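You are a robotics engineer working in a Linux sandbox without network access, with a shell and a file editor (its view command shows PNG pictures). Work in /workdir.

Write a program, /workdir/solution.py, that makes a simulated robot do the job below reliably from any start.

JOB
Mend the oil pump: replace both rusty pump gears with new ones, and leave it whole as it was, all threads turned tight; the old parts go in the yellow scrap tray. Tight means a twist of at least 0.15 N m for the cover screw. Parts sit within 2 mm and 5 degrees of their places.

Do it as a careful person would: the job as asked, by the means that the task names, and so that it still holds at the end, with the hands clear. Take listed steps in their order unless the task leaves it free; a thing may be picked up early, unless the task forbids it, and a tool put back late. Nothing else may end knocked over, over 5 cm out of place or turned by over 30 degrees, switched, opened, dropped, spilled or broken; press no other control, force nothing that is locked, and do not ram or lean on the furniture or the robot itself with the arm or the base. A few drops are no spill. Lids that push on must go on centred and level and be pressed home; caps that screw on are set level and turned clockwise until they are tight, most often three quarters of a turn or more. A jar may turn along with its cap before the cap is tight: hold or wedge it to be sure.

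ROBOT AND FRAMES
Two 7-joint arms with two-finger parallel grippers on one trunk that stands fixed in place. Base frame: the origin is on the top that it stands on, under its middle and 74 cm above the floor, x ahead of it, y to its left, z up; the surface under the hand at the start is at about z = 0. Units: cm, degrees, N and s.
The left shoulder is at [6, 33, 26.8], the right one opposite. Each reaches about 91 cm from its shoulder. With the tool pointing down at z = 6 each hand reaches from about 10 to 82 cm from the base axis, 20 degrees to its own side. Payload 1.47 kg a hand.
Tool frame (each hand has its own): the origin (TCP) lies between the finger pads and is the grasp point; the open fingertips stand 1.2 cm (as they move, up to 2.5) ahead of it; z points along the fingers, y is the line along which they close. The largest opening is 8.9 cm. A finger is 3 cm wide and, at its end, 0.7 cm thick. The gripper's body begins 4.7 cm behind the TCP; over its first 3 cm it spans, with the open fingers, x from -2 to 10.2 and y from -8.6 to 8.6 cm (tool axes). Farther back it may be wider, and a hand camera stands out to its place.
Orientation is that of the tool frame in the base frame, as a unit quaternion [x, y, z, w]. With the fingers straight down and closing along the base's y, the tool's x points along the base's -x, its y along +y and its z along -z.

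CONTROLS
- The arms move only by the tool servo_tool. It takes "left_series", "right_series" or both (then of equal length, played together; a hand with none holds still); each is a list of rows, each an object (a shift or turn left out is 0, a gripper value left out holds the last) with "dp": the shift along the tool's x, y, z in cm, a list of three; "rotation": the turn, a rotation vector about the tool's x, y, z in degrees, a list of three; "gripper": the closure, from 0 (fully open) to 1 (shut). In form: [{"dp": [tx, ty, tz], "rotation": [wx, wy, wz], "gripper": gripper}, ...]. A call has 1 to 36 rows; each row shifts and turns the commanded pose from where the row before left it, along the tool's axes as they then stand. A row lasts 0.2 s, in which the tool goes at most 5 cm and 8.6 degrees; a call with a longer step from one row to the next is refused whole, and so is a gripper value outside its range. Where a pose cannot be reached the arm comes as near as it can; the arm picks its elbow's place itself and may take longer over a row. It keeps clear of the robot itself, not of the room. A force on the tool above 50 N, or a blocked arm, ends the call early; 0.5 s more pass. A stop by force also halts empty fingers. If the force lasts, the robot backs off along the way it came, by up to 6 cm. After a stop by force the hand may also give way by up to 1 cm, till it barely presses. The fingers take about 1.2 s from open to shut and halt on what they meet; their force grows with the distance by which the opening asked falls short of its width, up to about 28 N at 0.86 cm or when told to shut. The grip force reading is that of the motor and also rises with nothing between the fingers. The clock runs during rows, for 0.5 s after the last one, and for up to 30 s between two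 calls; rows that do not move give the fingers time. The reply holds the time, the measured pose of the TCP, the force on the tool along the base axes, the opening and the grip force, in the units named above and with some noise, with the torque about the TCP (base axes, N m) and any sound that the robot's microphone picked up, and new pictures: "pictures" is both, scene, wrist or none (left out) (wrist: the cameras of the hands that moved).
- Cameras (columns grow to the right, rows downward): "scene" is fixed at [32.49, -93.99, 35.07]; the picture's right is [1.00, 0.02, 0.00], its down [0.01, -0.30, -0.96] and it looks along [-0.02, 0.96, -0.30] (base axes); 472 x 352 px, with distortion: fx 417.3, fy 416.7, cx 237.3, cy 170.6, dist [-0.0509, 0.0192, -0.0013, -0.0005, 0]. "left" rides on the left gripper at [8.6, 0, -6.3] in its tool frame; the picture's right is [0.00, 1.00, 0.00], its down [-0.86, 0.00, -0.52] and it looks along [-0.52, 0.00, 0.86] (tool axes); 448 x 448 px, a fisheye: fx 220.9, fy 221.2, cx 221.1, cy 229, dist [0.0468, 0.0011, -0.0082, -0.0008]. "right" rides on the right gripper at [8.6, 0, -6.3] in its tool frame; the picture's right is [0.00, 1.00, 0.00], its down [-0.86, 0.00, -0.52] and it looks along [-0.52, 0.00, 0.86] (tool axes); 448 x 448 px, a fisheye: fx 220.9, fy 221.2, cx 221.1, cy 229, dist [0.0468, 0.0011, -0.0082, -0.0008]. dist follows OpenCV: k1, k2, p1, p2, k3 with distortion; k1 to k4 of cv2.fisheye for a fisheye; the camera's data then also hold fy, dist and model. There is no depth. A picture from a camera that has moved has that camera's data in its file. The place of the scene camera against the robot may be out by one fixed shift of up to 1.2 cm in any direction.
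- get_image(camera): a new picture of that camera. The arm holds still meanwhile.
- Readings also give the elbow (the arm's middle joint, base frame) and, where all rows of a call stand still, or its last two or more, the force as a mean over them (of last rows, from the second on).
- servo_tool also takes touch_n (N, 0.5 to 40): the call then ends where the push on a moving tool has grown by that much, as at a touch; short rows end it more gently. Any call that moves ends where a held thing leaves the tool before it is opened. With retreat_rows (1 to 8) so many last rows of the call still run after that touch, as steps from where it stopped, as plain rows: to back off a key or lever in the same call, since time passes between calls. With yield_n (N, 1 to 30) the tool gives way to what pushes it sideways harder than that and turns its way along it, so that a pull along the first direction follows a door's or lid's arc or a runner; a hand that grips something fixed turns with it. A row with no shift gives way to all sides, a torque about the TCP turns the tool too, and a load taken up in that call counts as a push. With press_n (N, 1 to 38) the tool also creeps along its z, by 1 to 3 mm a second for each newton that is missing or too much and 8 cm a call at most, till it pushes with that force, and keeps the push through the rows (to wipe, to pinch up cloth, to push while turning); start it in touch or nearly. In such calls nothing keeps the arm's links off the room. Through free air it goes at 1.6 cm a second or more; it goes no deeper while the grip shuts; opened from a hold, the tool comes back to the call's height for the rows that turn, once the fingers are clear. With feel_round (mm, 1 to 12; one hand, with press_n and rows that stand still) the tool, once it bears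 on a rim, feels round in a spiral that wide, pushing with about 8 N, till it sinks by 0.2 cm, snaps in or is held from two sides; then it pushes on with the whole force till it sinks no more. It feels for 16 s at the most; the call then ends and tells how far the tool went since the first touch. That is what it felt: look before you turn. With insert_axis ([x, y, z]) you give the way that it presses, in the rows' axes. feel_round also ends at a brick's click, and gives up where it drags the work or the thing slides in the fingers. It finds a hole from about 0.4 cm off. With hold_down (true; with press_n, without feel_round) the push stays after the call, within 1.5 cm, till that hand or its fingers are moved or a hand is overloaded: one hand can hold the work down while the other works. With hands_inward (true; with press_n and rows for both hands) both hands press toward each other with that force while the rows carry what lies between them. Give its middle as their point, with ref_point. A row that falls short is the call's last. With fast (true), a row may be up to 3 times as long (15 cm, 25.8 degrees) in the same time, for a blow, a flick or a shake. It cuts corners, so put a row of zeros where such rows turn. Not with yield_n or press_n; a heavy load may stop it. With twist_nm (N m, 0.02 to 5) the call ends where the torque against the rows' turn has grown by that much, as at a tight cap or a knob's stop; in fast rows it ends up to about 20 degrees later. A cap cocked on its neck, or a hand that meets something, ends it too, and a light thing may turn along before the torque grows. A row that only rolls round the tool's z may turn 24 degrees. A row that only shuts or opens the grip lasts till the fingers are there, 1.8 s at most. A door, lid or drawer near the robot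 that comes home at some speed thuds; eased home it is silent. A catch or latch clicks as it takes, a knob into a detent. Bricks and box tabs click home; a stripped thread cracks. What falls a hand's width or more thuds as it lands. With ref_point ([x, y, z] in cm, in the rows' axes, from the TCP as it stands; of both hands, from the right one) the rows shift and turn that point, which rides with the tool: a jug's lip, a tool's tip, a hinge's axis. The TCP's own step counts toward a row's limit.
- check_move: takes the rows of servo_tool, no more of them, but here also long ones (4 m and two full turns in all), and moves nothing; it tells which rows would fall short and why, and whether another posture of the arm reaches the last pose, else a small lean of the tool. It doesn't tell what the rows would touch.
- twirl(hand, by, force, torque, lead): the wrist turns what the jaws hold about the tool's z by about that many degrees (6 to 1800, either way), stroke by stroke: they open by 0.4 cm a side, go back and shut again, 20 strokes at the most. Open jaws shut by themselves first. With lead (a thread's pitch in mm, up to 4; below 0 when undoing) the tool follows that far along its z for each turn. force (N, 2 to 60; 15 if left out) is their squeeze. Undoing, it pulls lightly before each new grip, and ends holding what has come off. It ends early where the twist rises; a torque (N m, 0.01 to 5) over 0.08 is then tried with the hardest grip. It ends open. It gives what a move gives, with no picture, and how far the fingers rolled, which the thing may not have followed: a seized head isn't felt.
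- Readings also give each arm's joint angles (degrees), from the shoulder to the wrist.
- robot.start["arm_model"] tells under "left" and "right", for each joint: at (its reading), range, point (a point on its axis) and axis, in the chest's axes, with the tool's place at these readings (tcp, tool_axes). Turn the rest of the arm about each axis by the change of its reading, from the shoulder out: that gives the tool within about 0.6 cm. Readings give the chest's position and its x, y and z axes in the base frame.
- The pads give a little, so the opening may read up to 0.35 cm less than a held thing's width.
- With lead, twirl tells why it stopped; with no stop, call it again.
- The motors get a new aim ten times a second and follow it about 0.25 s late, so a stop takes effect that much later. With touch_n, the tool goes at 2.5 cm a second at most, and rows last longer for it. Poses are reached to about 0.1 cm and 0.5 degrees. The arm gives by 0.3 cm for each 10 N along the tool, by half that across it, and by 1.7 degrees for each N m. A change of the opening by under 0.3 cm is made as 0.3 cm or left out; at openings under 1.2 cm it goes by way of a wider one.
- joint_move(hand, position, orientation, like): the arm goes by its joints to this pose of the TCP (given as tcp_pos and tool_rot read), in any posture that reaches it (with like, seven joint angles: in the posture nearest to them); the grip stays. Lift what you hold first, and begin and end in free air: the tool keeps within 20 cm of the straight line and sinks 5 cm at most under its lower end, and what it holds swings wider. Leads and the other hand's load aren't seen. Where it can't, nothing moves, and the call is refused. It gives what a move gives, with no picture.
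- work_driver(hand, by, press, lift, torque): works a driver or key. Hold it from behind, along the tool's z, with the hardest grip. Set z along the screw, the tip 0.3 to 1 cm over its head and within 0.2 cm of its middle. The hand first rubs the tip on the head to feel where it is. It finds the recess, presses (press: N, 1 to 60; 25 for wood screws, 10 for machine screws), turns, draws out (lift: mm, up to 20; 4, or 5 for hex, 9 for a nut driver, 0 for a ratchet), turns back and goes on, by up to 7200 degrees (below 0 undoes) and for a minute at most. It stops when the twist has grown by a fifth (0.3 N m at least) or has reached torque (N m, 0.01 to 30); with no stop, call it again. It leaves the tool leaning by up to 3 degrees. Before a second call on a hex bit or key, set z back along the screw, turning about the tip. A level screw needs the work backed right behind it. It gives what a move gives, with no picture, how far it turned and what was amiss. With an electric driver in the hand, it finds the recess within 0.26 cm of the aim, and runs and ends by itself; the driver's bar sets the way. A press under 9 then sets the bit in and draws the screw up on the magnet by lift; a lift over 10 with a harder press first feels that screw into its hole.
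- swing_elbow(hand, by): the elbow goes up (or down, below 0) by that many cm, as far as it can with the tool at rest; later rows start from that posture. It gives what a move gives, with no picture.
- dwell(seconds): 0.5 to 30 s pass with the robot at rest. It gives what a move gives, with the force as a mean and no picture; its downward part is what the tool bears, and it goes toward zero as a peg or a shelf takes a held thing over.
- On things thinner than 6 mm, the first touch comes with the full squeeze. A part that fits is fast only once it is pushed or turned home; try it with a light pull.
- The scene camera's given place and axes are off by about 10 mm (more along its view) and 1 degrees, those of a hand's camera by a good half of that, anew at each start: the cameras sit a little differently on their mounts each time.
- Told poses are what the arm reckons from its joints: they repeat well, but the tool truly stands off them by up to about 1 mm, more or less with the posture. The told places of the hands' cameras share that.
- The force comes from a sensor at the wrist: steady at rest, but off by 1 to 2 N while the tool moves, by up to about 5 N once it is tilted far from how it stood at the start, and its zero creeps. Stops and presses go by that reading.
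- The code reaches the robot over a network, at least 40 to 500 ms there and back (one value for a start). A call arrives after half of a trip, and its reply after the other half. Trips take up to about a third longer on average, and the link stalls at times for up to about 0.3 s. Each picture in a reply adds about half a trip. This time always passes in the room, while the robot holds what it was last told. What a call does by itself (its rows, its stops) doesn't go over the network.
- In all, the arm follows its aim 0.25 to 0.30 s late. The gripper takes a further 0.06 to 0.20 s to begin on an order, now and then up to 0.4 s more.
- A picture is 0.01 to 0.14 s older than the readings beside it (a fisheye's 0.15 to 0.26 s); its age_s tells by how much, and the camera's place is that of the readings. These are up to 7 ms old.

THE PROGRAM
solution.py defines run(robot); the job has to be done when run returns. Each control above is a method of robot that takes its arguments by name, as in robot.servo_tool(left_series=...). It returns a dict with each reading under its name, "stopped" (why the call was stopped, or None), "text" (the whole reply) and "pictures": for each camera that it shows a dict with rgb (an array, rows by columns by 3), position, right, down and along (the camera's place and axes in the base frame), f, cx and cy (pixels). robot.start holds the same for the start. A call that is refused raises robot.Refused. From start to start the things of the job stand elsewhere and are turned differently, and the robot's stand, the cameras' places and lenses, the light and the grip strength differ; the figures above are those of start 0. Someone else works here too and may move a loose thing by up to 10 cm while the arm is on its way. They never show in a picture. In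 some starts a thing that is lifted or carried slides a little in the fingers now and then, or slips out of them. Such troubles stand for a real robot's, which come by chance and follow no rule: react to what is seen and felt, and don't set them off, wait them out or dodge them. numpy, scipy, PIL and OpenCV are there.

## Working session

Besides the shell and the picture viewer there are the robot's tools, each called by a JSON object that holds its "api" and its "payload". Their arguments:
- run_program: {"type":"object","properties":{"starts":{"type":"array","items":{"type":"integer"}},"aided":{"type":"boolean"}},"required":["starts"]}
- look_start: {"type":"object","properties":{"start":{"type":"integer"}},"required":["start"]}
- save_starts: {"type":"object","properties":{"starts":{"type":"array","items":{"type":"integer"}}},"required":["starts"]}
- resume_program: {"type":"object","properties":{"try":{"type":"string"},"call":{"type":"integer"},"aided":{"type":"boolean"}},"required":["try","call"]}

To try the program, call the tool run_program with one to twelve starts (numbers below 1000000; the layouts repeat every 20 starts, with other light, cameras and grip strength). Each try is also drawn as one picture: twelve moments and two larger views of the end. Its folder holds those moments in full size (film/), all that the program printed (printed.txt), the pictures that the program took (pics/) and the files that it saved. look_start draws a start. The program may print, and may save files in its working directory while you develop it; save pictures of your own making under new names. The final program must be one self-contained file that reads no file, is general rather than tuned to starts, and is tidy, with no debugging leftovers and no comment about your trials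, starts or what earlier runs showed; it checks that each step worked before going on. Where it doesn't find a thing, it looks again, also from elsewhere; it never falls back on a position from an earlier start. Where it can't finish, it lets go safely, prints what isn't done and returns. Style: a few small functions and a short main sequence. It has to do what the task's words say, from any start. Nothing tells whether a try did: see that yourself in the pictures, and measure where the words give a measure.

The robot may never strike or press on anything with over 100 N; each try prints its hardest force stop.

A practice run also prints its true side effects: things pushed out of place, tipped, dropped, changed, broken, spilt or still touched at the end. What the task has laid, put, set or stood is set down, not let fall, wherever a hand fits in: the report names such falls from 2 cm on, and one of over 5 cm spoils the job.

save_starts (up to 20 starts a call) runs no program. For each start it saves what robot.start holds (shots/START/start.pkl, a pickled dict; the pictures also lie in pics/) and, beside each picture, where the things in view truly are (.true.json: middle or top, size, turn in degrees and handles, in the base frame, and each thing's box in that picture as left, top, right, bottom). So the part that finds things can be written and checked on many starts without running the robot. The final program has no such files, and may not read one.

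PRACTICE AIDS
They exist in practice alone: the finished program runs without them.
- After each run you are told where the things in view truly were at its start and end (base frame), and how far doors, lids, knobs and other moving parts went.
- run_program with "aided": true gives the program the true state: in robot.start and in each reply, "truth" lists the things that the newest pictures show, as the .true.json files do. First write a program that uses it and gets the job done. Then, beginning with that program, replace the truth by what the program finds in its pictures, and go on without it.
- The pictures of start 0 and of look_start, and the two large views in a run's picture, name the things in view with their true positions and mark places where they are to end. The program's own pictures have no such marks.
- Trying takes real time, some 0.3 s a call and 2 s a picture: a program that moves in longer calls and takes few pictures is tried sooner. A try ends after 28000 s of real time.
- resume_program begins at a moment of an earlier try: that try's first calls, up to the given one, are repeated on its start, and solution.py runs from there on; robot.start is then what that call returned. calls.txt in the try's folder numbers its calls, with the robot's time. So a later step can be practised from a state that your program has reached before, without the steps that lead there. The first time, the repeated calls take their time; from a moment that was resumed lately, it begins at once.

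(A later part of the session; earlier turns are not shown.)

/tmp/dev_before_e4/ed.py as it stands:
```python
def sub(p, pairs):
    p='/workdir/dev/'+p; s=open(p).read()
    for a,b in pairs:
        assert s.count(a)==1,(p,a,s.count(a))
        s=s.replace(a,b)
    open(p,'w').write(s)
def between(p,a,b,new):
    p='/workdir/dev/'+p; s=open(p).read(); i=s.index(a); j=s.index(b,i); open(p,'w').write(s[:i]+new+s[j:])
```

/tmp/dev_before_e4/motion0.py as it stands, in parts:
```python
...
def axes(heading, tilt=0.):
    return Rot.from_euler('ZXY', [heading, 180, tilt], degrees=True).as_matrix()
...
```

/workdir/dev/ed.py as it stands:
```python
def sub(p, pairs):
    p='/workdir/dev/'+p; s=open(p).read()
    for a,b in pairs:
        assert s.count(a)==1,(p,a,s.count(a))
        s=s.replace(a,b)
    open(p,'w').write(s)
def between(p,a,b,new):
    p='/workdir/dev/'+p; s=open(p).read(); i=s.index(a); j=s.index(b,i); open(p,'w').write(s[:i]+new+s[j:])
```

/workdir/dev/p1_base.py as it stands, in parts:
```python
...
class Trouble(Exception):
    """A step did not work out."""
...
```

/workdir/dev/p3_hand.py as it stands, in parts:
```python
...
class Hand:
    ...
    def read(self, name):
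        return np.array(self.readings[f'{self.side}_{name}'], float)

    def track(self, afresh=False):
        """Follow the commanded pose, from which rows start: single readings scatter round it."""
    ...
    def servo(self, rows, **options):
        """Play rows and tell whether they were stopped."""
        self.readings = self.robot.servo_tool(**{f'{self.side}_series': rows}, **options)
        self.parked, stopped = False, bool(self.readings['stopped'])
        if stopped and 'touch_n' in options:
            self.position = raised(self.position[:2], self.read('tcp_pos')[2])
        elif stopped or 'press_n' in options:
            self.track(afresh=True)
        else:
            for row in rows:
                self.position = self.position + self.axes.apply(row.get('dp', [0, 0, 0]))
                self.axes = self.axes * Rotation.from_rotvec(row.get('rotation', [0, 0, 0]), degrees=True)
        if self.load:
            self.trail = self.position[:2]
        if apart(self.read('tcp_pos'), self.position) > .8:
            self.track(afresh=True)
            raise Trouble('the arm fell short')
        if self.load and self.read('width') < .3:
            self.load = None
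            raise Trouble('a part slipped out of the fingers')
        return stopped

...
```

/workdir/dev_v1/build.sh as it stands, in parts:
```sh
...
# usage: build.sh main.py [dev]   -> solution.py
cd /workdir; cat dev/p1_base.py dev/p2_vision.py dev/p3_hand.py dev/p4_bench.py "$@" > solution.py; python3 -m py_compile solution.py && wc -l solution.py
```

{"api": "run_program", "payload": {"starts": [20,37,27,22,28,34,35,39,25,32,33,30], "aided": true}}

```text
start 20: the program ran to its end; ended at 959 s after 428 calls; force stops 0; side effects: none; picture: runs/037_start20/film.png
truly, at the start (base frame, cm): new pump gear middle [19.2, 23.3, 2.6], turned 179.0 degrees; new pump gear middle [19.8, -0.7, 2.6], turned 132.0 degrees; pump cover middle [27.2, -12.0, 6.1], turned -90.0 degrees; cover screw middle [23.7, -8.9, 5.4], turned -90.0 degrees; cover screw middle [30.7, -15.1, 5.4], turned -90.0 degrees; yellow scrap tray top [28.1, -35.9, 0.4], turned -52.0 degrees; red hex key middle [24.7, 15.6, 5.7], turned -63.0 degrees; yellow scrap tray middle [28.1, -35.9, 1.5], turned -52.0 degrees; leaflet middle [58.1, -21.6, 13.3], turned -71.0 degrees; gear board middle [21.0, 13.7, 1.6], turned -63.0 degrees
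truly, at the end (base frame, cm): pump cover middle [27.1, -11.9, 6.1], turned -89.0 degrees; cover screw middle [23.7, -8.9, 5.4], turned 130.0 degrees; cover screw middle [30.7, -15.1, 5.4], turned 126.0 degrees; rusty pump gear middle [26.0, -33.0, 3.0], turned -136.0 degrees; rusty pump gear middle [30.2, -38.6, 3.0], turned -131.0 degrees; yellow scrap tray top [28.1, -35.9, 0.4], turned -52.0 degrees; gudgeon pin middle [27.7, -102.0, 3.8], turned -90.0 degrees; pin board middle [30.5, -102.0, 2.4], turned -90.0 degrees; connecting rod middle [36.0, -113.0, 8.0], turned -90.0 degrees
t 958.5 calls 428

start 37: the program ran to its end; ended at 807 s after 414 calls; force stops 0; side effects: none; picture: runs/037_start37/film.png
truly, at the start (base frame, cm): new pump gear middle [17.4, 18.6, 2.6], turned 122.0 degrees; new pump gear middle [20.0, 32.4, 2.6], turned -124.0 degrees; pump cover middle [27.2, 8.0, 6.1], turned -90.0 degrees; cover screw middle [23.7, 11.1, 5.4], turned -90.0 degrees; cover screw middle [30.7, 4.9, 5.4], turned -90.0 degrees; yellow scrap tray top [29.9, -22.0, 0.4], turned -69.0 degrees; red hex key middle [42.4, 27.0, 5.7], turned -85.0 degrees; leaflet middle [62.0, -0.7, 13.3], turned -90.0 degrees; gear board middle [38.2, 26.6, 1.6], turned -85.0 degrees; yellow scrap tray middle [29.9, -22.0, 1.5], turned -69.0 degrees
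truly, at the end (base frame, cm): pump cover middle [27.2, 8.0, 6.1], turned -90.0 degrees; cover screw middle [23.7, 11.1, 5.4], turned 123.0 degrees; cover screw middle [30.7, 4.9, 5.4], turned 123.0 degrees; rusty pump gear middle [28.7, -18.7, 3.0], turned -123.0 degrees; rusty pump gear middle [31.1, -25.3, 3.0], turned -118.0 degrees; yellow scrap tray top [29.9, -22.0, 0.4], turned -69.0 degrees; connecting rod middle [36.0, -93.0, 8.0], turned -90.0 degrees; gudgeon pin middle [27.7, -82.0, 3.8], turned -90.0 degrees; new piston middle [24.0, -95.5, 2.4], turned -66.0 degrees; rod rack middle [36.0, -93.0, 5.1], turned -90.0 degrees; pin board middle [30.5, -82.0, 2.4], turned -90.0 degrees
t 807.3 calls 414

start 27: the program ran to its end; ended at 1245 s after 645 calls; force stops 0; side effects: none; picture: runs/037_start27/film.png
truly, at the start (base frame, cm): new pump gear middle [27.1, -12.6, 2.6], turned 50.0 degrees; new pump gear middle [31.8, -27.9, 2.6], turned 125.0 degrees; pump cover middle [22.2, -22.0, 6.1], turned -90.0 degrees; cover screw middle [18.7, -18.9, 5.4], turned -90.0 degrees; cover screw middle [25.7, -25.1, 5.4], turned -90.0 degrees; yellow scrap tray top [31.8, -43.7, 0.4], turned -109.0 degrees; leaflet middle [57.3, -28.2, 13.3], turned -98.0 degrees; red hex key middle [23.3, 3.8, 5.7], turned -61.0 degrees; yellow scrap tray middle [31.8, -43.7, 1.5], turned -109.0 degrees; gear board middle [19.6, 1.7, 1.6], turned -61.0 degrees
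truly, at the end (base frame, cm): new pump gear middle [22.2, -23.8, 3.7], turned -72.0 degrees; new pump gear middle [22.2, -20.2, 3.7], turned 161.0 degrees; pump cover middle [22.2, -22.1, 6.1], turned -89.0 degrees; cover screw middle [18.7, -18.9, 5.4], turned 88.0 degrees; cover screw middle [25.7, -25.1, 5.4], turned 167.0 degrees; rusty pump gear middle [33.1, -40.3, 3.0], turned -138.0 degrees; rusty pump gear middle [30.8, -47.0, 3.0], turned -162.0 degrees; gudgeon pin middle [22.7, -112.0, 3.8], turned -90.0 degrees
lift_cover: the arm fell short
t 1244.5 calls 645

start 22: the program ran to its end; ended at 1151 s after 572 calls; force stops 0; side effects: none; picture: runs/037_start22/film.png
truly, at the start (base frame, cm): new pump gear middle [18.6, 29.2, 2.6], turned -151.0 degrees; new pump gear middle [27.5, 18.7, 2.6], turned -151.0 degrees; pump cover middle [27.2, 28.0, 6.1], turned -90.0 degrees; cover screw middle [23.7, 31.1, 5.4], turned -90.0 degrees; cover screw middle [30.7, 24.9, 5.4], turned -90.0 degrees; yellow scrap tray top [20.9, -5.4, 0.4], turned -118.0 degrees; leaflet middle [50.0, 35.6, 13.3], turned -93.0 degrees; red hex key middle [25.3, 47.9, 5.7], turned -62.0 degrees; gear board middle [21.6, 46.0, 1.6], turned -62.0 degrees; yellow scrap tray middle [20.9, -5.4, 1.5], turned -118.0 degrees
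truly, at the end (base frame, cm): pump cover middle [27.2, 28.0, 6.1], turned -90.0 degrees; cover screw middle [23.7, 31.1, 5.4], turned 123.0 degrees; cover screw middle [30.7, 24.9, 5.4], turned 118.0 degrees; rusty pump gear middle [22.7, -2.3, 3.0], turned -153.0 degrees; rusty pump gear middle [19.3, -8.4, 3.0], turned -132.0 degrees; yellow scrap tray top [20.9, -5.4, 0.4], turned -118.0 degrees; connecting rod middle [36.0, -73.0, 8.0], turned -90.0 degrees; new piston middle [24.0, -75.5, 2.4], turned -66.0 degrees; rod rack middle [36.0, -73.0, 5.1], turned -90.0 degrees
t 1151.4 calls 572

start 28: the program ran to its end; ended at 781 s after 366 calls; force stops 0; side effects: none; picture: runs/037_start28/film.png
truly, at the start (base frame, cm): new pump gear middle [37.1, -20.2, 2.6], turned -155.0 degrees; new pump gear middle [15.7, -5.6, 2.6], turned 161.0 degrees; pump cover middle [27.2, -22.0, 6.1], turned -90.0 degrees; cover screw middle [23.7, -18.9, 5.4], turned -90.0 degrees; cover screw middle [30.7, -25.1, 5.4], turned -90.0 degrees; yellow scrap tray top [19.4, -52.9, 0.4], turned -84.0 degrees; red hex key middle [34.8, -3.6, 5.7], turned -84.0 degrees; gear board middle [30.6, -4.1, 1.6], turned -84.0 degrees; leaflet middle [61.0, -22.5, 13.3], turned -84.0 degrees; yellow scrap tray middle [19.4, -52.9, 1.5], turned -84.0 degrees
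truly, at the end (base frame, cm): new pump gear middle [27.2, -20.2, 3.7], turned -163.0 degrees; new pump gear middle [27.2, -23.8, 3.7], turned 109.0 degrees; pump cover middle [27.2, -22.0, 6.1], turned -89.0 degrees; cover screw middle [23.7, -18.9, 5.4], turned 114.0 degrees; rusty pump gear middle [19.0, -49.5, 3.0], turned -169.0 degrees; rusty pump gear middle [19.7, -56.4, 3.0], turned -148.0 degrees; gudgeon pin middle [27.7, -112.0, 3.8], turned -90.0 degrees
t 781.0 calls 366

start 34: the program ran to its end; ended at 678 s after 357 calls; force stops 0; side effects: none; picture: runs/037_start34/film.png
truly, at the start (base frame, cm): new pump gear middle [22.3, 6.0, 2.6], turned 175.0 degrees; new pump gear middle [38.6, -24.2, 2.6], turned -146.0 degrees; pump cover middle [27.2, -22.0, 6.1], turned -90.0 degrees; cover screw middle [23.7, -18.9, 5.4], turned -90.0 degrees; cover screw middle [30.7, -25.1, 5.4], turned -90.0 degrees; yellow scrap tray top [19.5, -52.2, 0.4], turned -86.0 degrees; red hex key middle [26.3, -3.0, 5.7], turned -77.0 degrees; leaflet middle [59.5, -32.5, 13.3], turned -85.0 degrees; yellow scrap tray middle [19.5, -52.2, 1.5], turned -86.0 degrees; gear board middle [22.2, -3.9, 1.6], turned -77.0 degrees
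truly, at the end (base frame, cm): new pump gear middle [27.2, -20.2, 3.7], turned 127.0 degrees; new pump gear middle [27.2, -23.8, 3.7], turned -143.0 degrees; pump cover middle [27.2, -22.0, 6.1], turned -90.0 degrees; cover screw middle [23.7, -18.9, 5.4], turned 117.0 degrees; cover screw middle [30.7, -25.1, 5.4], turned 117.0 degrees; rusty pump gear middle [19.2, -48.7, 3.0], turned -168.0 degrees; rusty pump gear middle [19.7, -55.7, 3.0], turned -147.0 degrees; gudgeon pin middle [27.7, -112.0, 3.8], turned -90.0 degrees
t 677.5 calls 357

start 35: the program ran to its end; ended at 779 s after 419 calls; force stops 0; side effects: none; picture: runs/037_start35/film.png
truly, at the start (base frame, cm): new pump gear middle [10.8, -10.0, 2.6], turned -142.0 degrees; new pump gear middle [21.2, 18.0, 2.6], turned 161.0 degrees; pump cover middle [22.2, -17.0, 6.1], turned -90.0 degrees; cover screw middle [18.7, -13.9, 5.4], turned -90.0 degrees; cover screw middle [25.7, -20.1, 5.4], turned -90.0 degrees; yellow scrap tray top [27.9, -40.4, 0.4], turned -101.0 degrees; red hex key middle [41.2, -6.2, 5.7], turned -82.0 degrees; leaflet middle [57.5, -14.3, 13.3], turned -93.0 degrees; yellow scrap tray middle [27.9, -40.4, 1.5], turned -101.0 degrees; gear board middle [37.1, -6.7, 1.6], turned -82.0 degrees
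truly, at the end (base frame, cm): new pump gear middle [22.2, -18.8, 3.7], turned -178.0 degrees; new pump gear middle [22.2, -15.2, 3.7], turned 122.0 degrees; pump cover middle [22.2, -17.0, 6.1], turned -90.0 degrees; cover screw middle [18.7, -13.9, 5.4], turned 125.0 degrees; cover screw middle [25.7, -20.1, 5.4], turned 112.0 degrees; rusty pump gear middle [28.5, -37.0, 3.0], turned -152.0 degrees; rusty pump gear middle [27.2, -44.0, 3.0], turned -146.0 degrees; yellow scrap tray top [27.9, -40.4, 0.4], turned -101.0 degrees; gudgeon pin middle [22.7, -107.0, 3.8], turned -90.0 degrees; pin board middle [25.5, -107.0, 2.4], turned -90.0 degrees; connecting rod middle [31.0, -118.0, 8.0], turned -90.0 degrees
t 779.0 calls 419

start 39: the program ran to its end; ended at 732 s after 369 calls; force stops 0; side effects: none; picture: runs/037_start39/film.png
truly, at the start (base frame, cm): new pump gear middle [15.1, 3.4, 2.6], turned -162.0 degrees; new pump gear middle [31.3, 1.1, 2.6], turned 33.0 degrees; pump cover middle [22.2, -7.0, 6.1], turned -90.0 degrees; cover screw middle [18.7, -3.9, 5.4], turned -90.0 degrees; cover screw middle [25.7, -10.1, 5.4], turned -90.0 degrees; yellow scrap tray top [25.3, -35.1, 0.4], turned -110.0 degrees; leaflet middle [47.8, 1.2, 13.3], turned -95.0 degrees; red hex key middle [28.9, 19.0, 5.7], turned -88.0 degrees; gear board middle [24.7, 18.9, 1.6], turned -88.0 degrees; yellow scrap tray middle [25.3, -35.1, 1.5], turned -110.0 degrees
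truly, at the end (base frame, cm): new pump gear middle [22.2, -8.8, 3.7], turned -176.0 degrees; new pump gear middle [22.2, -5.2, 3.7], turned 52.0 degrees; pump cover middle [22.2, -7.0, 6.1], turned -89.0 degrees; cover screw middle [18.7, -3.9, 5.4], turned 125.0 degrees; cover screw middle [25.7, -10.1, 5.4], turned 121.0 degrees; rusty pump gear middle [26.4, -31.9, 3.0], turned -153.0 degrees; rusty pump gear middle [23.9, -38.5, 3.0], turned -146.0 degrees; yellow scrap tray top [25.3, -35.1, 0.4], turned -110.0 degrees; gudgeon pin middle [22.7, -97.0, 3.8], turned -90.0 degrees; connecting rod middle [31.0, -108.0, 8.0], turned -90.0 degrees; pin board middle [25.5, -97.0, 2.4], turned -90.0 degrees; rod rack middle [31.0, -108.0, 5.1], turned -90.0 degrees; new piston middle [19.0, -110.5, 2.4], turned -66.0 degrees
t 732.2 calls 369

start 25: the program ran to its end; ended at 746 s after 355 calls; force stops 0; side effects: none; picture: runs/037_start25/film.png
truly, at the start (base frame, cm): new pump gear middle [15.0, -0.3, 2.6], turned 42.0 degrees; new pump gear middle [30.2, 19.6, 2.6], turned 158.0 degrees; pump cover middle [27.2, -12.0, 6.1], turned -90.0 degrees; cover screw middle [23.7, -8.9, 5.4], turned -90.0 degrees; cover screw middle [30.7, -15.1, 5.4], turned -90.0 degrees; yellow scrap tray top [37.2, -35.8, 0.4], turned -67.0 degrees; red hex key middle [43.2, 5.1, 5.7], turned -106.0 degrees; gear board middle [39.2, 6.3, 1.6], turned -106.0 degrees; leaflet middle [61.3, -8.6, 13.3], turned -89.0 degrees; yellow scrap tray middle [37.2, -35.8, 1.5], turned -67.0 degrees
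truly, at the end (base frame, cm): new pump gear middle [27.2, -13.8, 3.7], turned 1.0 degrees; new pump gear middle [27.2, -10.2, 3.7], turned 125.0 degrees; pump cover middle [27.2, -12.0, 6.1], turned -90.0 degrees; cover screw middle [23.7, -8.9, 5.4], turned 125.0 degrees; cover screw middle [30.7, -15.1, 5.4], turned 129.0 degrees; rusty pump gear middle [36.0, -32.7, 3.0], turned -138.0 degrees; rusty pump gear middle [38.6, -39.1, 3.0], turned -118.0 degrees; yellow scrap tray top [37.2, -35.8, 0.4], turned -67.0 degrees; gudgeon pin middle [27.7, -102.0, 3.8], turned -90.0 degrees; pin board middle [30.5, -102.0, 2.4], turned -90.0 degrees; connecting rod middle [36.0, -113.0, 8.0], turned -90.0 degrees
t 745.7 calls 355

start 32: the program ran to its end; ended at 805 s after 413 calls; force stops 0; side effects: none; picture: runs/037_start32/film.png
truly, at the start (base frame, cm): new pump gear middle [19.5, 3.5, 2.6], turned -90.0 degrees; new pump gear middle [37.2, -16.0, 2.6], turned -163.0 degrees; pump cover middle [27.2, -12.0, 6.1], turned -90.0 degrees; cover screw middle [23.7, -8.9, 5.4], turned -90.0 degrees; cover screw middle [30.7, -15.1, 5.4], turned -90.0 degrees; yellow scrap tray top [23.4, -45.4, 0.4], turned -88.0 degrees; leaflet middle [60.7, -9.8, 13.3], turned -90.0 degrees; red hex key middle [43.6, 12.3, 5.7], turned -76.0 degrees; gear board middle [39.5, 11.2, 1.6], turned -76.0 degrees; yellow scrap tray middle [23.4, -45.4, 1.5], turned -88.0 degrees
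truly, at the end (base frame, cm): new pump gear middle [27.2, -10.2, 3.7], turned -127.0 degrees; new pump gear middle [27.2, -13.8, 3.7], turned -144.0 degrees; pump cover middle [27.1, -12.0, 6.1], turned -90.0 degrees; cover screw middle [23.7, -8.9, 5.4], turned 122.0 degrees; cover screw middle [30.7, -15.1, 5.4], turned 128.0 degrees; rusty pump gear middle [23.4, -41.9, 2.5], turned -180.0 degrees; rusty pump gear middle [23.6, -49.0, 3.0], turned -162.0 degrees; yellow scrap tray top [23.4, -45.4, 0.4], turned -88.0 degrees; gudgeon pin middle [27.7, -102.0, 3.8], turned -90.0 degrees; pin board middle [30.5, -102.0, 2.4], turned -90.0 degrees; connecting rod middle [36.0, -113.0, 8.0], turned -90.0 degrees
scrap_gear: a part slipped out of the fingers
stand_clear: the arm fell short
t 804.8 calls 413

start 33: the program ran to its end; ended at 747 s after 400 calls; force stops 0; side effects: none; picture: runs/037_start33/film.png
truly, at the start (base frame, cm): new pump gear middle [14.8, 9.6, 2.6], turned -54.0 degrees; new pump gear middle [29.2, -1.3, 2.6], turned -64.0 degrees; pump cover middle [27.2, 8.0, 6.1], turned -90.0 degrees; cover screw middle [23.7, 11.1, 5.4], turned -90.0 degrees; cover screw middle [30.7, 4.9, 5.4], turned -90.0 degrees; yellow scrap tray top [20.2, -16.7, 0.4], turned -69.0 degrees; red hex key middle [35.5, 25.9, 5.7], turned -106.0 degrees; leaflet middle [54.2, 16.1, 13.3], turned -88.0 degrees; gear board middle [31.5, 27.1, 1.6], turned -106.0 degrees; yellow scrap tray middle [20.2, -16.7, 1.5], turned -69.0 degrees
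truly, at the end (base frame, cm): pump cover middle [27.2, 7.9, 6.1], turned -89.0 degrees; cover screw middle [23.7, 11.1, 5.4], turned 122.0 degrees; rusty pump gear middle [18.9, -13.4, 3.0], turned -94.0 degrees; connecting rod middle [36.0, -93.0, 8.0], turned -90.0 degrees; gudgeon pin middle [27.7, -82.0, 3.8], turned -90.0 degrees; new piston middle [24.0, -95.5, 2.4], turned -66.0 degrees; rod rack middle [36.0, -93.0, 5.1], turned -90.0 degrees; pin board middle [30.5, -82.0, 2.4], turned -90.0 degrees
t 747.3 calls 400

start 30: the program ran to its end; ended at 901 s after 455 calls; force stops 0; side effects: none; picture: runs/037_start30/film.png
truly, at the start (base frame, cm): new pump gear middle [19.5, -5.2, 2.6], turned -85.0 degrees; new pump gear middle [28.2, 9.7, 2.6], turned 64.0 degrees; pump cover middle [27.2, -22.0, 6.1], turned -90.0 degrees; cover screw middle [23.7, -18.9, 5.4], turned -90.0 degrees; cover screw middle [30.7, -25.1, 5.4], turned -90.0 degrees; yellow scrap tray top [28.4, -45.0, 0.4], turned -54.0 degrees; red hex key middle [41.7, -0.7, 5.7], turned -90.0 degrees; leaflet middle [57.3, -11.2, 13.3], turned -95.0 degrees; gear board middle [37.5, -0.7, 1.6], turned -90.0 degrees; yellow scrap tray middle [28.4, -45.0, 1.5], turned -54.0 degrees
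truly, at the end (base frame, cm): new pump gear middle [27.2, -23.8, 3.7], turned -107.0 degrees; new pump gear middle [27.2, -20.2, 3.7], turned 18.0 degrees; pump cover middle [27.2, -22.0, 6.1], turned -90.0 degrees; cover screw middle [23.7, -18.9, 5.4], turned 2.0 degrees; cover screw middle [30.7, -25.1, 5.4], turned -32.0 degrees; rusty pump gear middle [26.4, -42.2, 3.0], turned -139.0 degrees; rusty pump gear middle [30.5, -47.7, 3.0], turned -74.0 degrees; yellow scrap tray top [28.4, -45.0, 0.4], turned -54.0 degrees; gudgeon pin middle [27.7, -112.0, 3.8], turned -90.0 degrees
lift_cover: a part did not come free
t 900.9 calls 455
```

```bash
cd /workdir; dev/sum 037; for s in 20 37 27 22 28 34 35 39 25 32 33 30; do echo "== $s"; grep -h "work_" runs/037_start$s/log.txt | sed -e 's/.*Tz/Tz/' -e 's/J7.*Q [^]]*]//' | cut -c1-230; done
```

```text
== 037_start20
267 > shift_gear |334 F([ 12.5 -10.01],0.90,44.75,0)|

== 037_start22
230 > shift_gear |363 > shift_gear |413 > shift_gear |479 F([34.11 8. ],0.90,-30.14,0)|

== 037_start25
265 F([22.5 6.54],0.90,30.18,0)|

== 037_start27
101 ! lift_cover ('the arm fell short')|134 F([40.9 0.97],0.90,12.56,0)|428 > shift_gear |474 > shift_gear |550 F([40.9 0.97],0.90,12.64,0)|

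== 037_start28
275 F([ 42.02 -31. ],0.90,-29.09,0)|

== 037_start30
103 ! lift_cover ('a part did not come free')|129 F([ 27.2 -22.14],5.70,1.25,0)|362 F([ 43.61 -39.42],0.90,-29.11,0)|

== 037_start32
127 ! scrap_gear ('a part slipped out of the fingers')|169 F([ 27.31 -30.21],2.29,-165.56,None)|169 > snatch BY_TEETH|318 F([12.48 -9.94],0.90,45.07,0)|

== 037_start33
310 F([ 37.48 -10.4 ],0.90,-14.90,0)|

== 037_start34
266 F([ 32.45 -39.02],0.90,-44.92,0)|

== 037_start35
208 > shift_gear |327 F([ 36.93 -22.54],0.90,-15.30,0)|

== 037_start37
216 > shift_gear |324 F([42.01 6.06],0.90,-14.76,0)|

== 037_start39
278 F([ 41.94 -29.05],0.90,-74.32,0)|

== 20
Tz 0.01  turned: 4.0 / stopped: the twist has grown
Tz 0.00  turned: 4.0 / stopped: the twist has grown
== 37
Tz 0.01  turned: 4.0 / stopped: the twist has grown
Tz 0.01  turned: 19.0 / stopped: the twist has grown
== 27
Tz 0.00  turned: 4.0 / stopped: the twist has grown
Tz -0.01  turned: 18.0 / stopped: the twist has grown
== 22
Tz 0.02  turned: 3.0 / stopped: the twist has grown
Tz 0.02  turned: 4.0 / stopped: the twist has grown
== 28
Tz -0.01  turned: 3.0 / stopped: the twist has grown
Tz 0.00  turned: 19.0 / stopped: the twist has grown
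== 34
Tz 0.01  turned: 4.0 / stopped: the twist has grown
Tz 0.00  turned: 4.0 / stopped: the twist has grown
== 35
Tz -0.01  turned: 4.0 / stopped: the twist has grown
Tz -0.01  turned: 4.0 / stopped: the twist has grown
== 39
Tz 0.00  turned: 4.0 / stopped: the twist has grown
Tz 0.01  turned: 4.0 / stopped: the twist has grown
== 25
Tz 0.00  turned: 4.0 / stopped: the twist has grown
Tz 0.00  turned: 5.0 / stopped: the twist has grown
== 32
Tz 0.01  turned: 4.0 / stopped: the twist has grown
Tz 0.01  turned: 5.0 / stopped: the twist has grown
== 33
Tz 0.01  turned: 4.0 / stopped: the twist has grown
Tz 0.01  turned: 4.0 / stopped: the twist has grown
== 30
Tz 0.00  turned: 19.0 / stopped: the twist has grown
Tz -0.01  turned: 4.0 / stopped: the twist has grown
```

```bash
cd /workdir && for s in 27 30 34; do echo "== $s"; grep -E "pic .*cover screw|> (spin_screw|tighten_screw|fit_cover|lift_cover)" runs/037_start$s/log.txt | sed -e 's/new gear[^ ]* [^y]*y[-0-9T.]*//g' | grep -oE "#[0-9]+|cover screw\[[^]]*\]y[-0-9T.]*|> [a-z_]*" | tr '\n' ' ' | sed 's/cover screw/s/g' | cut -c1-1100; echo; done; dev/lg 037_start27 "! lift_cover" 14 6; dev/lg 037_start32 "fell short" 8 10
```

```text
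== 27
#4 s[18.7, -18.9, 5.4]y-90 s[25.7, -25.1, 5.4]y-90 #50 > lift_cover #54 > spin_screw #74 > spin_screw #108 > lift_cover #112 s[36.7, 3.2, 1.1]y128 s[44.8, -1.3, 1.1]y-156 #524 > fit_cover #561 > spin_screw #581 > spin_screw #601 > tighten_screw #607 s[18.7, -18.9, 5.4]y96 s[25.7, -25.1, 5.4]y175 #626 > tighten_screw #643 s[18.7, -18.9, 5.4]y88 s[25.7, -25.1, 5.4]y167 

== 30
#4 s[23.7, -18.9, 5.4]y-90 s[30.7, -25.1, 5.4]y-90 #52 > lift_cover #56 > spin_screw #76 > spin_screw #105 > lift_cover #109 s[23.7, -18.9, 5.9]y155 s[30.7, -25.1, 5.9]y148 #133 > spin_screw #153 > spin_screw #187 s[42.2, -34.9, 1.1]y1 s[45.1, -43.8, 1.1]y-35 #338 > fit_cover #374 > spin_screw #394 > spin_screw #414 > tighten_screw #418 s[23.7, -18.9, 5.4]y12 s[30.7, -25.1, 5.4]y-24 #438 > tighten_screw #453 s[23.7, -18.9, 5.4]y2 s[30.7, -25.1, 5.4]y-32 

== 34
#4 s[23.7, -18.9, 5.4]y-90 s[30.7, -25.1, 5.4]y-90 #50 > lift_cover #54 > spin_screw #74 > spin_screw #108 s[32.3, -34.4, 1.1]y98 s[32.8, -43.7, 1.1]y99 #242 > fit_cover #278 > spin_screw #298 > spin_screw #318 > tighten_screw #322 s[23.7, -18.9, 5.4]y125 s[30.7, -25.1, 5.4]y124 #341 > tighten_screw #355 s[23.7, -18.9, 5.4]y117 s[30.7, -25.1, 5.4]y117 

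#50 = calibrate list7 P([ 22.65 -21.6 ],-2.40,0.78) -> P([ 22.28 -22.08],-0.20,23)
#50 > lift_cover 
#50 > move_cover 
#54 > spin_screw 0 -1
#56 r 15 t3 [25.79,-25.15,8.31] h241.5 w 1.89 F [0.10,0.40,-0.10] Tz -0.01 
#74 > spin_screw 1 -1
#76 r 15 t3 [18.79,-18.91,8.32] h267.6 w 1.89 F [0.20,0.30,-0.60] Tz -0.01 
#79 r 13 [18.79,-18.95,8.28] h-84.7 w 1.92 F [0.00,0.30,-0.20] Tz 0.00 right hand out of reach, approached as far as the arm can: row 13 (row 13: the arm would mee
#95 > take BY_RIDGE P([ 22.28 -22.08],5.70,-0.20,0) G([ 22.28 -22.08],8.15,-90.20,0)
#97 r 29 t3 [22.70,-21.57,8.25] h-82.3 w 3.55 F [0.40,-0.10,0.30] Tz 0.00 STOP17 the force on the t
#99 r 7 t14 [22.70,-21.58,11.07] h-82.3 w 2.18 F [0.30,0.50,-2.20] Tz -0.01 
#99 > set_down [ 37.5 -17. ] 0.90
#101 ! set_down Trouble('the arm fell short')
#101 ! move_cover Trouble('the arm fell short')
#101 ! lift_cover Trouble('the arm fell short')
#101 > free_hand 
#101 > set_down [41. 1.] 1.00
#104 r 31 t3 [40.87,1.48,3.53] h-73.9 w 2.18 F [0.10,0.10,-2.20] Tz 0.01 STOP30 the force on the t
#106 < set_down P([41. 1.],1.00,15.00,0)
#108 > lift_cover 
#108 > find_cover 
```

```bash
cd /workdir && sed -n '/#74 /,/#108 /p' runs/037_start27/log.txt | grep -v "= lower\|= use" | sed -e 's/ F \[[^]]*\] Tz [-0-9.]*//' -e 's/  */ /g' | cut -c1-290 | head -50; tail -12 runs/037_start32/log.txt | sed -e 's/ F \[[^]]*\] Tz [-0-9.]*//' -e 's/  */ /g' | cut -c1-330
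```

```text
 151.0 #74 servo r 13 [25.77,-25.17,8.32] h241.2 w 1.89 J7 142.60 Q [ 24 -42 -4 178 -3 45] 
 151.0 #74 < spin_screw None
 151.0 #74 > spin_screw 1 -1
 153.1 #75 servo r 6 [18.70,-18.94,14.44] h267.7 w 1.89 J7 136.50 Q [ 44 -61 5 174 4 67] 
 158.3 #76 servo r 15 {'touch_n': 3} [18.79,-18.91,8.32] h267.6 w 1.89 J7 124.70 Q [ 33 -54 24 181 24 53] 
 159.7 #77 servo r 1 [18.75,-18.91,8.31] h267.6 w 1.33 J7 124.70 Q [ 33 -54 24 181 24 53] 
 163.0 #78 servo r 12 [18.75,-18.91,8.39] h187.8 w 1.33 J7 -154.90 Q [ 34 -54 22 181 23 53] 
 166.7 #79 servo r 13 [18.79,-18.95,8.28] h-84.7 w 1.92 J7 116.40 Q [ 32 -54 24 181 25 53] right hand out of reach, approached as far as the arm can: row 13 (row 13: the arm would meet the robot's body; short by 0.0 cm and 8.0 degrees)
 168.6 #80 servo r 1 [18.75,-18.96,8.27] h-84.5 w 1.33 J7 116.30 Q [ 32 -54 24 181 25 53] 
 172.0 #81 servo r 12 [18.70,-18.92,8.39] h195.7 w 1.33 J7 -162.20 Q [ 34 -54 21 181 22 53] 
 175.7 #82 servo r 13 [18.79,-18.93,8.32] h-84.8 w 1.89 J7 116.70 Q [ 32 -54 24 181 24 53] 
 177.1 #83 servo r 1 [18.77,-18.95,8.29] h-84.6 w 1.29 J7 116.60 Q [ 33 -54 24 181 24 53] 
 180.4 #84 servo r 12 [18.72,-18.90,8.42] h195.7 w 1.29 J7 -162.00 Q [ 34 -53 21 181 22 53] 
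 184.2 #85 servo r 13 [18.82,-18.94,8.32] h-84.8 w 1.89 J7 116.50 Q [ 32 -54 24 181 25 53] 
 185.8 #86 servo r 1 [18.78,-18.95,8.29] h-84.8 w 1.33 J7 116.40 Q [ 32 -54 24 181 25 53] 
 189.1 #87 servo r 12 [18.69,-18.94,8.40] h195.6 w 1.33 J7 -162.50 Q [ 34 -54 22 181 22 53] 
 193.1 #88 servo r 13 [18.78,-18.96,8.32] h-84.6 w 1.92 J7 116.30 Q [ 32 -54 25 181 25 53] 
 194.8 #89 servo r 1 [18.75,-18.96,8.30] h-84.4 w 1.29 J7 116.10 Q [ 32 -54 25 181 25 53] 
 198.0 #90 servo r 12 [18.69,-18.92,8.40] h195.7 w 1.29 J7 -162.10 Q [ 34 -54 21 181 22 53] 
 202.1 #91 servo r 13 [18.76,-18.97,8.32] h-85.1 w 1.85 J7 116.80 Q [ 32 -54 24 181 24 53] 
 203.9 #92 servo r 1 [18.73,-18.96,8.34] h-84.7 w 1.29 J7 116.60 Q [ 32 -54 24 181 24 54] 
 207.1 #93 servo r 12 [18.75,-18.91,8.35] h195.9 w 1.29 J7 -162.60 Q [ 34 -53 22 181 22 53] 
 210.7 #94 servo r 13 [18.83,-18.96,8.32] h-84.8 w 1.89 J7 116.60 Q [ 32 -54 24 181 24 53] 
 210.7 #94 < spin_screw None
 210.7 #95 = choose [G([ 22.28 -22.08],8.15,-90.20,0),G([ 22.28 -22.08],8.15,89.80,0)] [2.1 2.6 3.1 3.6] 0.05 0.00 -> G([ 22.28 -22.08],8.15,-90.20,0)
 210.7 #95 > take BY_RIDGE P([ 22.28 -22.08],5.70,-0.20,0) G([ 22.28 -22.08],8.15,-90.20,0)
 212.8 #96 servo r 4 [22.71,-21.66,14.45] h-82.3 w 3.55 J7 105.60 Q [ 22 -58 13 172 13 65] 
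 218.3 #97 servo r 29 {'touch_n': 3} [22.70,-21.57,8.25] h-82.3 w 3.55 J7 105.60 Q [ 23 -47 17 179 17 48] stopped in row 17 (right hand): the force on the tool changed by as much as was asked; the commanded pose now lies on the row's line, as far along as the tool got
 220.4 #98 servo r 1 [22.42,-21.60,8.33] h-82.9 w 2.18 J7 106.20 Q [ 23 -48 17 179 17 49] 
 222.9 #99 servo r 7 {'touch_n': 14} [22.70,-21.58,11.07] h-82.3 w 2.18 J7 105.50 Q [ 22 -54 16 177 15 57] 
 222.9 #99 < take None
 222.9 #99 > set_down [ 37.5 -17. ] 0.90
 222.9 #100 = choose list24 3.28 -> G([ 37.49 -16.52],3.43,-89.01,0.00)
 226.1 #101 servo r 10 [37.04,-14.32,11.50] h-82.3 w 2.18 J7 109.00 Q [ 10 -11 21 148 6 42] 
 226.1 #101 ! set_down Trouble('the arm fell short')
 226.1 #101 ! move_cover Trouble('the arm fell short')
 226.1 #101 ! lift_cover Trouble('the arm fell short')
 226.1 #101 > free_hand 
 226.1 #101 = free_spot -> [41. 1.]
 226.1 #101 > set_down [41. 1.] 1.00
 226.1 #102 = choose list24 3.28 -> G([40.87 1.46],3.53,-74.01,0.01)
 231.6 #103 servo r 10 [40.84,1.51,11.49] h-73.9 w 2.18 J7 124.30 Q [ 18 14 27 121 -8 46] 
 238.3 #104 servo r 31 {'touch_n': 3} [40.87,1.48,3.53] h-73.9 w 2.18 J7 129.40 Q [ 22 24 23 123 -15 36] stopped in row 30 (right hand): the force on the tool changed by as much as was asked; the commanded pose now lies on the row's line, as far along as the tool got
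 239.8 #105 servo r 1 [40.84,1.46,3.55] h-73.9 w 3.33 J7 129.40 Q [ 22 24 23 123 -15 36] 
 241.3 #106 servo r 3 [40.80,1.40,14.47] h-74.0 w 3.33 J7 123.10 Q [ 19 10 26 120 -6 51] 
 241.3 #106 < set_down P([41. 1.],1.00,15.00,0)
 242.8 #107 servo r 1 [40.83,1.55,14.48] h-73.9 w 4.44 J7 123.20 Q [ 20 11 26 120 -6 51] 
 243.8 #108 servo r 1 [40.83,1.55,14.48] h-73.9 w 4.44 J7 123.20 Q [ 20 11 26 120 -6 51] 
 790.3 #407 > free_hand 
 791.9 #408 servo r 1 [45.22,5.58,23.57] h105.1 w 4.02 J7 -62.90 Q [ 53 15 -10 97 3 68] 
 791.9 #408 < free_hand None
 797.8 #409 servo r 26 [16.05,-90.21,39.12] h-79.8 w 4.02 J7 -15.10 Q [-51 38 -60 50 34 106] 
 797.8 #409 > free_hand 
 799.0 #410 servo r 1 [16.04,-90.16,39.12] h-79.8 w 5.11 J7 -15.20 Q [-51 38 -60 51 33 106] 
 799.0 #410 < free_hand None
 799.0 #410 > free_hand 
 800.3 #411 servo r 1 [16.03,-90.16,39.12] h-79.8 w 6.20 J7 -15.20 Q [-51 38 -60 51 33 106] 
 800.3 #411 < free_hand None
 802.5 #412 joint r 0 {'hand': 'right', 'position': [np.float64(23.000000000000004), np.float64(-62.44486372867091), 36], 'orientation': [np.float64(0.8660254037844387), np.float64(-0.49999999999999994), np.float64(-3.0616169978683824e-17), np.float64(5.3028761936245346e-17)], 'like': [np.float64(-60.0), -20, 0, 120, 0, 80, 0]} 
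 804.8 #413 servo r 7 [16.10,-90.15,40.00] h-79.8 w 6.20 J7 -3.40 Q [-72 29 -14 50 7 102] 
```

```bash
cd /workdir && grep -c "out of reach, approached" runs/037_*/log.txt; grep -h "out of reach, approached" runs/037_*/log.txt | sed -e 's/ F \[[^]]*\] Tz [-0-9.]*//' -e 's/  */ /g' | cut -c1-300 | head -20
```

```text
runs/037_start20/log.txt:0
runs/037_start22/log.txt:0
runs/037_start25/log.txt:0
runs/037_start27/log.txt:1
runs/037_start28/log.txt:0
runs/037_start30/log.txt:0
runs/037_start32/log.txt:0
runs/037_start33/log.txt:0
runs/037_start34/log.txt:0
runs/037_start35/log.txt:0
runs/037_start37/log.txt:0
runs/037_start39/log.txt:0
 166.7 #79 servo r 13 [18.79,-18.95,8.28] h-84.7 w 1.92 J7 116.40 Q [ 32 -54 24 181 25 53] right hand out of reach, approached as far as the arm can: row 13 (row 13: the arm would meet the robot's body; short by 0.0 cm and 8.0 degrees)
```

```bash
cd /workdir && cat > /tmp/e10.py <<'EOF'
exec(open('/workdir/dev/ed.py').read())
sub('p3_hand.py', [
("""            raise Trouble('the arm fell short')
""", """            raise Trouble('the arm fell short')
        if (self.axes.inv() * Rotation.from_quat(self.read('tool_rot'))).magnitude() > np.radians(3):
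            self.track(afresh=True)
""")])
EOF
python3 /tmp/e10.py
cat > dev/ends.py <<'EOF'
import re, sys, glob
for d in sorted(glob.glob(f'/workdir/runs/{sys.argv[1]}_*')):
    t = open(d + '/log.txt').read()
    items = re.findall(r'(new gear|rusty gear|red hex key|gear board|cover screw|cover)\[([^\]]*)\]y(-?\d+)(T[\d.]+)?', t)
    g = lambda n: [f"[{p}]{y}{T}" for k, p, y, T in items if k == n]
    ng = [x for x in g('new gear') if ', 3.7]' in x]
    print(d[-7:], 'gears', ng[-2:], 'key', g('red hex key')[0], g('red hex key')[-1], 'board', g('gear board')[0], g('gear board')[-1])
EOF
python3 dev/ends.py 037
```

```text
start20 gears ['[27.2, -10.2, 3.7]126', '[27.2, -13.8, 3.7]144'] key [24.7, 15.6, 5.7]-63 [24.7, 15.7, 5.7]-63 board [21.0, 13.7, 1.6]-63 [21.0, 13.8, 1.6]-63
start22 gears ['[27.2, 26.2, 3.7]36T180', '[27.2, 26.2, 3.7]37T180'] key [25.3, 47.9, 5.7]-62 [25.3, 48.0, 5.7]-62 board [21.6, 46.0, 1.6]-62 [21.6, 46.0, 1.6]-62
start25 gears ['[27.2, -13.8, 3.7]1', '[27.2, -10.2, 3.7]125'] key [43.2, 5.1, 5.7]-106 [43.3, 5.2, 5.7]-106T3 board [39.2, 6.3, 1.6]-106 [39.2, 6.3, 1.6]-107
start27 gears ['[22.2, -20.2, 3.7]161', '[22.2, -23.8, 3.7]-72'] key [23.3, 3.8, 5.7]-61 [23.3, 3.7, 5.7]-61 board [19.6, 1.7, 1.6]-61 [19.6, 1.7, 1.6]-61
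start28 gears ['[27.2, -20.2, 3.7]-164', '[27.2, -23.8, 3.7]109'] key [34.8, -3.6, 5.7]-84 [34.9, -3.2, 5.7]-83T3 board [30.6, -4.1, 1.6]-84 [30.7, -3.8, 1.6]-84
start30 gears ['[27.2, -23.8, 3.7]-109', '[27.2, -23.8, 3.7]-107'] key [41.7, -0.7, 5.7]-90 [42.0, -0.3, 5.7]-89T3 board [37.5, -0.7, 1.6]-90 [37.7, -0.5, 1.6]-91
start32 gears ['[27.2, -10.2, 3.7]-127', '[27.2, -13.8, 3.7]-144'] key [43.6, 12.3, 5.7]-76 [43.2, 12.3, 5.7]-76T2 board [39.5, 11.2, 1.6]-76 [39.2, 11.2, 1.6]-77
start33 gears ['[27.2, 9.8, 3.7]-54', '[27.2, 6.2, 3.7]-36'] key [35.5, 25.9, 5.7]-106 [35.6, 26.1, 5.7]-106T2 board [31.5, 27.1, 1.6]-106 [31.5, 27.1, 1.6]-106
start34 gears ['[27.2, -23.8, 3.7]-143', '[27.2, -20.2, 3.7]127'] key [26.3, -3.0, 5.7]-77 [26.3, -3.0, 5.7]-77 board [22.2, -3.9, 1.6]-77 [22.2, -3.9, 1.6]-77
start35 gears ['[22.2, -18.8, 3.7]-178', '[22.2, -15.2, 3.7]122'] key [41.2, -6.2, 5.7]-82 [41.2, -6.1, 5.7]-83 board [37.1, -6.7, 1.6]-82 [37.1, -6.7, 1.6]-82
start37 gears ['[27.2, 9.8, 3.7]-160', '[27.2, 6.2, 3.7]144'] key [42.4, 27.0, 5.7]-85 [42.4, 26.9, 5.7]-86 board [38.2, 26.6, 1.6]-85 [38.2, 26.6, 1.6]-85
start39 gears ['[22.2, -8.8, 3.7]-179', '[22.2, -5.2, 3.7]51'] key [28.9, 19.0, 5.7]-88 [28.9, 18.9, 5.7]-88 board [24.7, 18.9, 1.6]-88 [24.7, 18.8, 1.6]-88
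```

View /workdir/runs/037_start22/film.png

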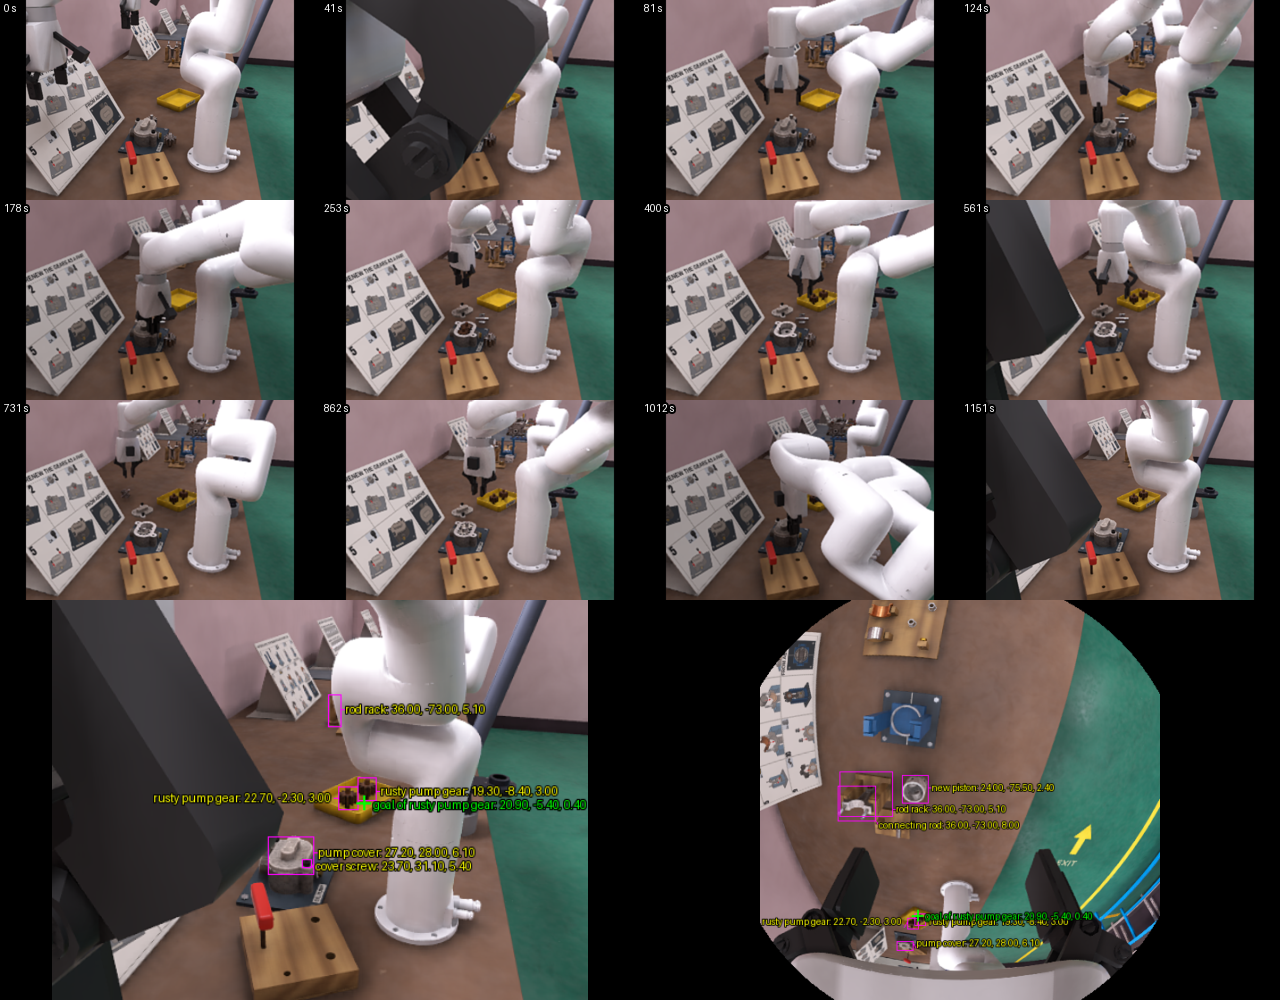

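```bash
cd /workdir && grep -nE "new gear|> shift_gear|> take |> set_down|< inspect|> seat |! " runs/037_start22/log.txt | grep -v "! choose" | sed -e 's/  */ /g' | grep -oE "#[0-9]+|new gear\[[^]]*\]y[-0-9T.]*|[<>!] [a-z_]* .*" | cut -c1-110 | tr '\n' ' ' | fold -w 3000 | head -c 4200; echo; ls runs/037_start22/pics | wc -l
```

```text
#4 new gear[18.6, 29.2, 2.6]y-151 new gear[27.5, 18.7, 2.6]y-151 #102 > take BY_RIDGE P([27.26 27.97],5.70,-0.37,0) G([27.26 27.97],8.15,-90.37,0) #106 > set_down [34. 8.] 0.90 #115 new gear[24.2, 15.2, 2.1]y-79T90 #128 > take BY_STUB P([27.27 29.72],4.80,17.63,0) G([27.27 29.72],7.25,90.00,0.00) #132 > set_down [22.58 -2.33] 4.10 #163 > take BY_STUB P([27.24 26.22],4.80,-0.25,0) G([27.24 26.22],7.25,75.00,0.00) #167 > set_down [19.21 -8.48] 4.10 #222 < inspect None #230 < inspect P([18.67 29.18],3.70,29.19,0) #230 > shift_gear P([18.67 29.18],3.70,29.19,0) #241 > take BY_STUB_ASLANT P([18.67 29.18],3.70,29.19,0) G([18.77 29.15],6.61,-16.77,-12) #245 > set_down [45. -5.] 3.70 #254 new gear[44.9, -4.9, 2.6]y-179 #260 < inspect P([44.88 -5.01],3.70,0.36,0) #261 > take BY_STUB P([44.88 -5.01],3.70,0.36,0) G([44.88 -5.01],6.15,60.00,0.00) #265 > seat [27.27 29.72] 4.80 arr(10,) #276 new gear[27.2, 29.8, 3.7]y-125 #290 ! inspect OutOfReach('a place is out of reach') #307 ! inspect OutOfReach('a place is out of reach') #309 ! inspect OutOfReach('a place is out of reach') #363 < inspect P([25.32 15.38],2.08,10.57,90) #363 > shift_gear P([25.32 15.38],2.08,10.57,90) #370 > take BY_STUB_ASLANT P([23.16 14.98],2.08,190.57,90) G([21.09 14.59],3.66,190.57,-10) #374 > set_down [45. -5.] 3.00 #383 new gear[46.1, -4.7, 2.2]y-5T134 #413 < inspect P([45.49 -5.04],3.00,206.76,46) #413 > shift_gear P([45.49 -5.04],3.00,206.76,46) #418 > take BY_STUB_ASLANT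 P([45.49 -5.04],3.00,206.76,46) G([43.79 -5.9 ],4.84,386.76,46) #422 > set_down [ 37. -14.5] 3.70 #431 new gear[36.9, -14.5, 2.6]y-9T180 #435 < inspect P([ 36.88 -14.6 ],3.70,26.47,0) #436 > take BY_STUB P([ 36.88 -14.6 ],3.70,26.47,0) G([ 36.88 -14.6 ],6.15,270.00,0.00) #440 > seat [27.24 26.22] 4.80 arr(10,) #451 new gear[27.2, 29.8, 3.7]y-126 new gear[27.2, 26.2, 3.7]y36T180 #480 > take BY_RIDGE P([34.11 8. ],0.90,-30.14,0) G([34.11 8. ],3.35,-120.14,0) #484 > seat [27.26 27.97] 5.70 [-0.37] #535 new gear[27.2, 26.2, 3.7]y37T180 #546 > take BY_HANDLE P([25.36 47.89],11.00,27.85,0) G([25.36 47.89],11.40,117.85,0.00) #562 > seat [25.36 47.89] 11.00 [27.85] 
184
```

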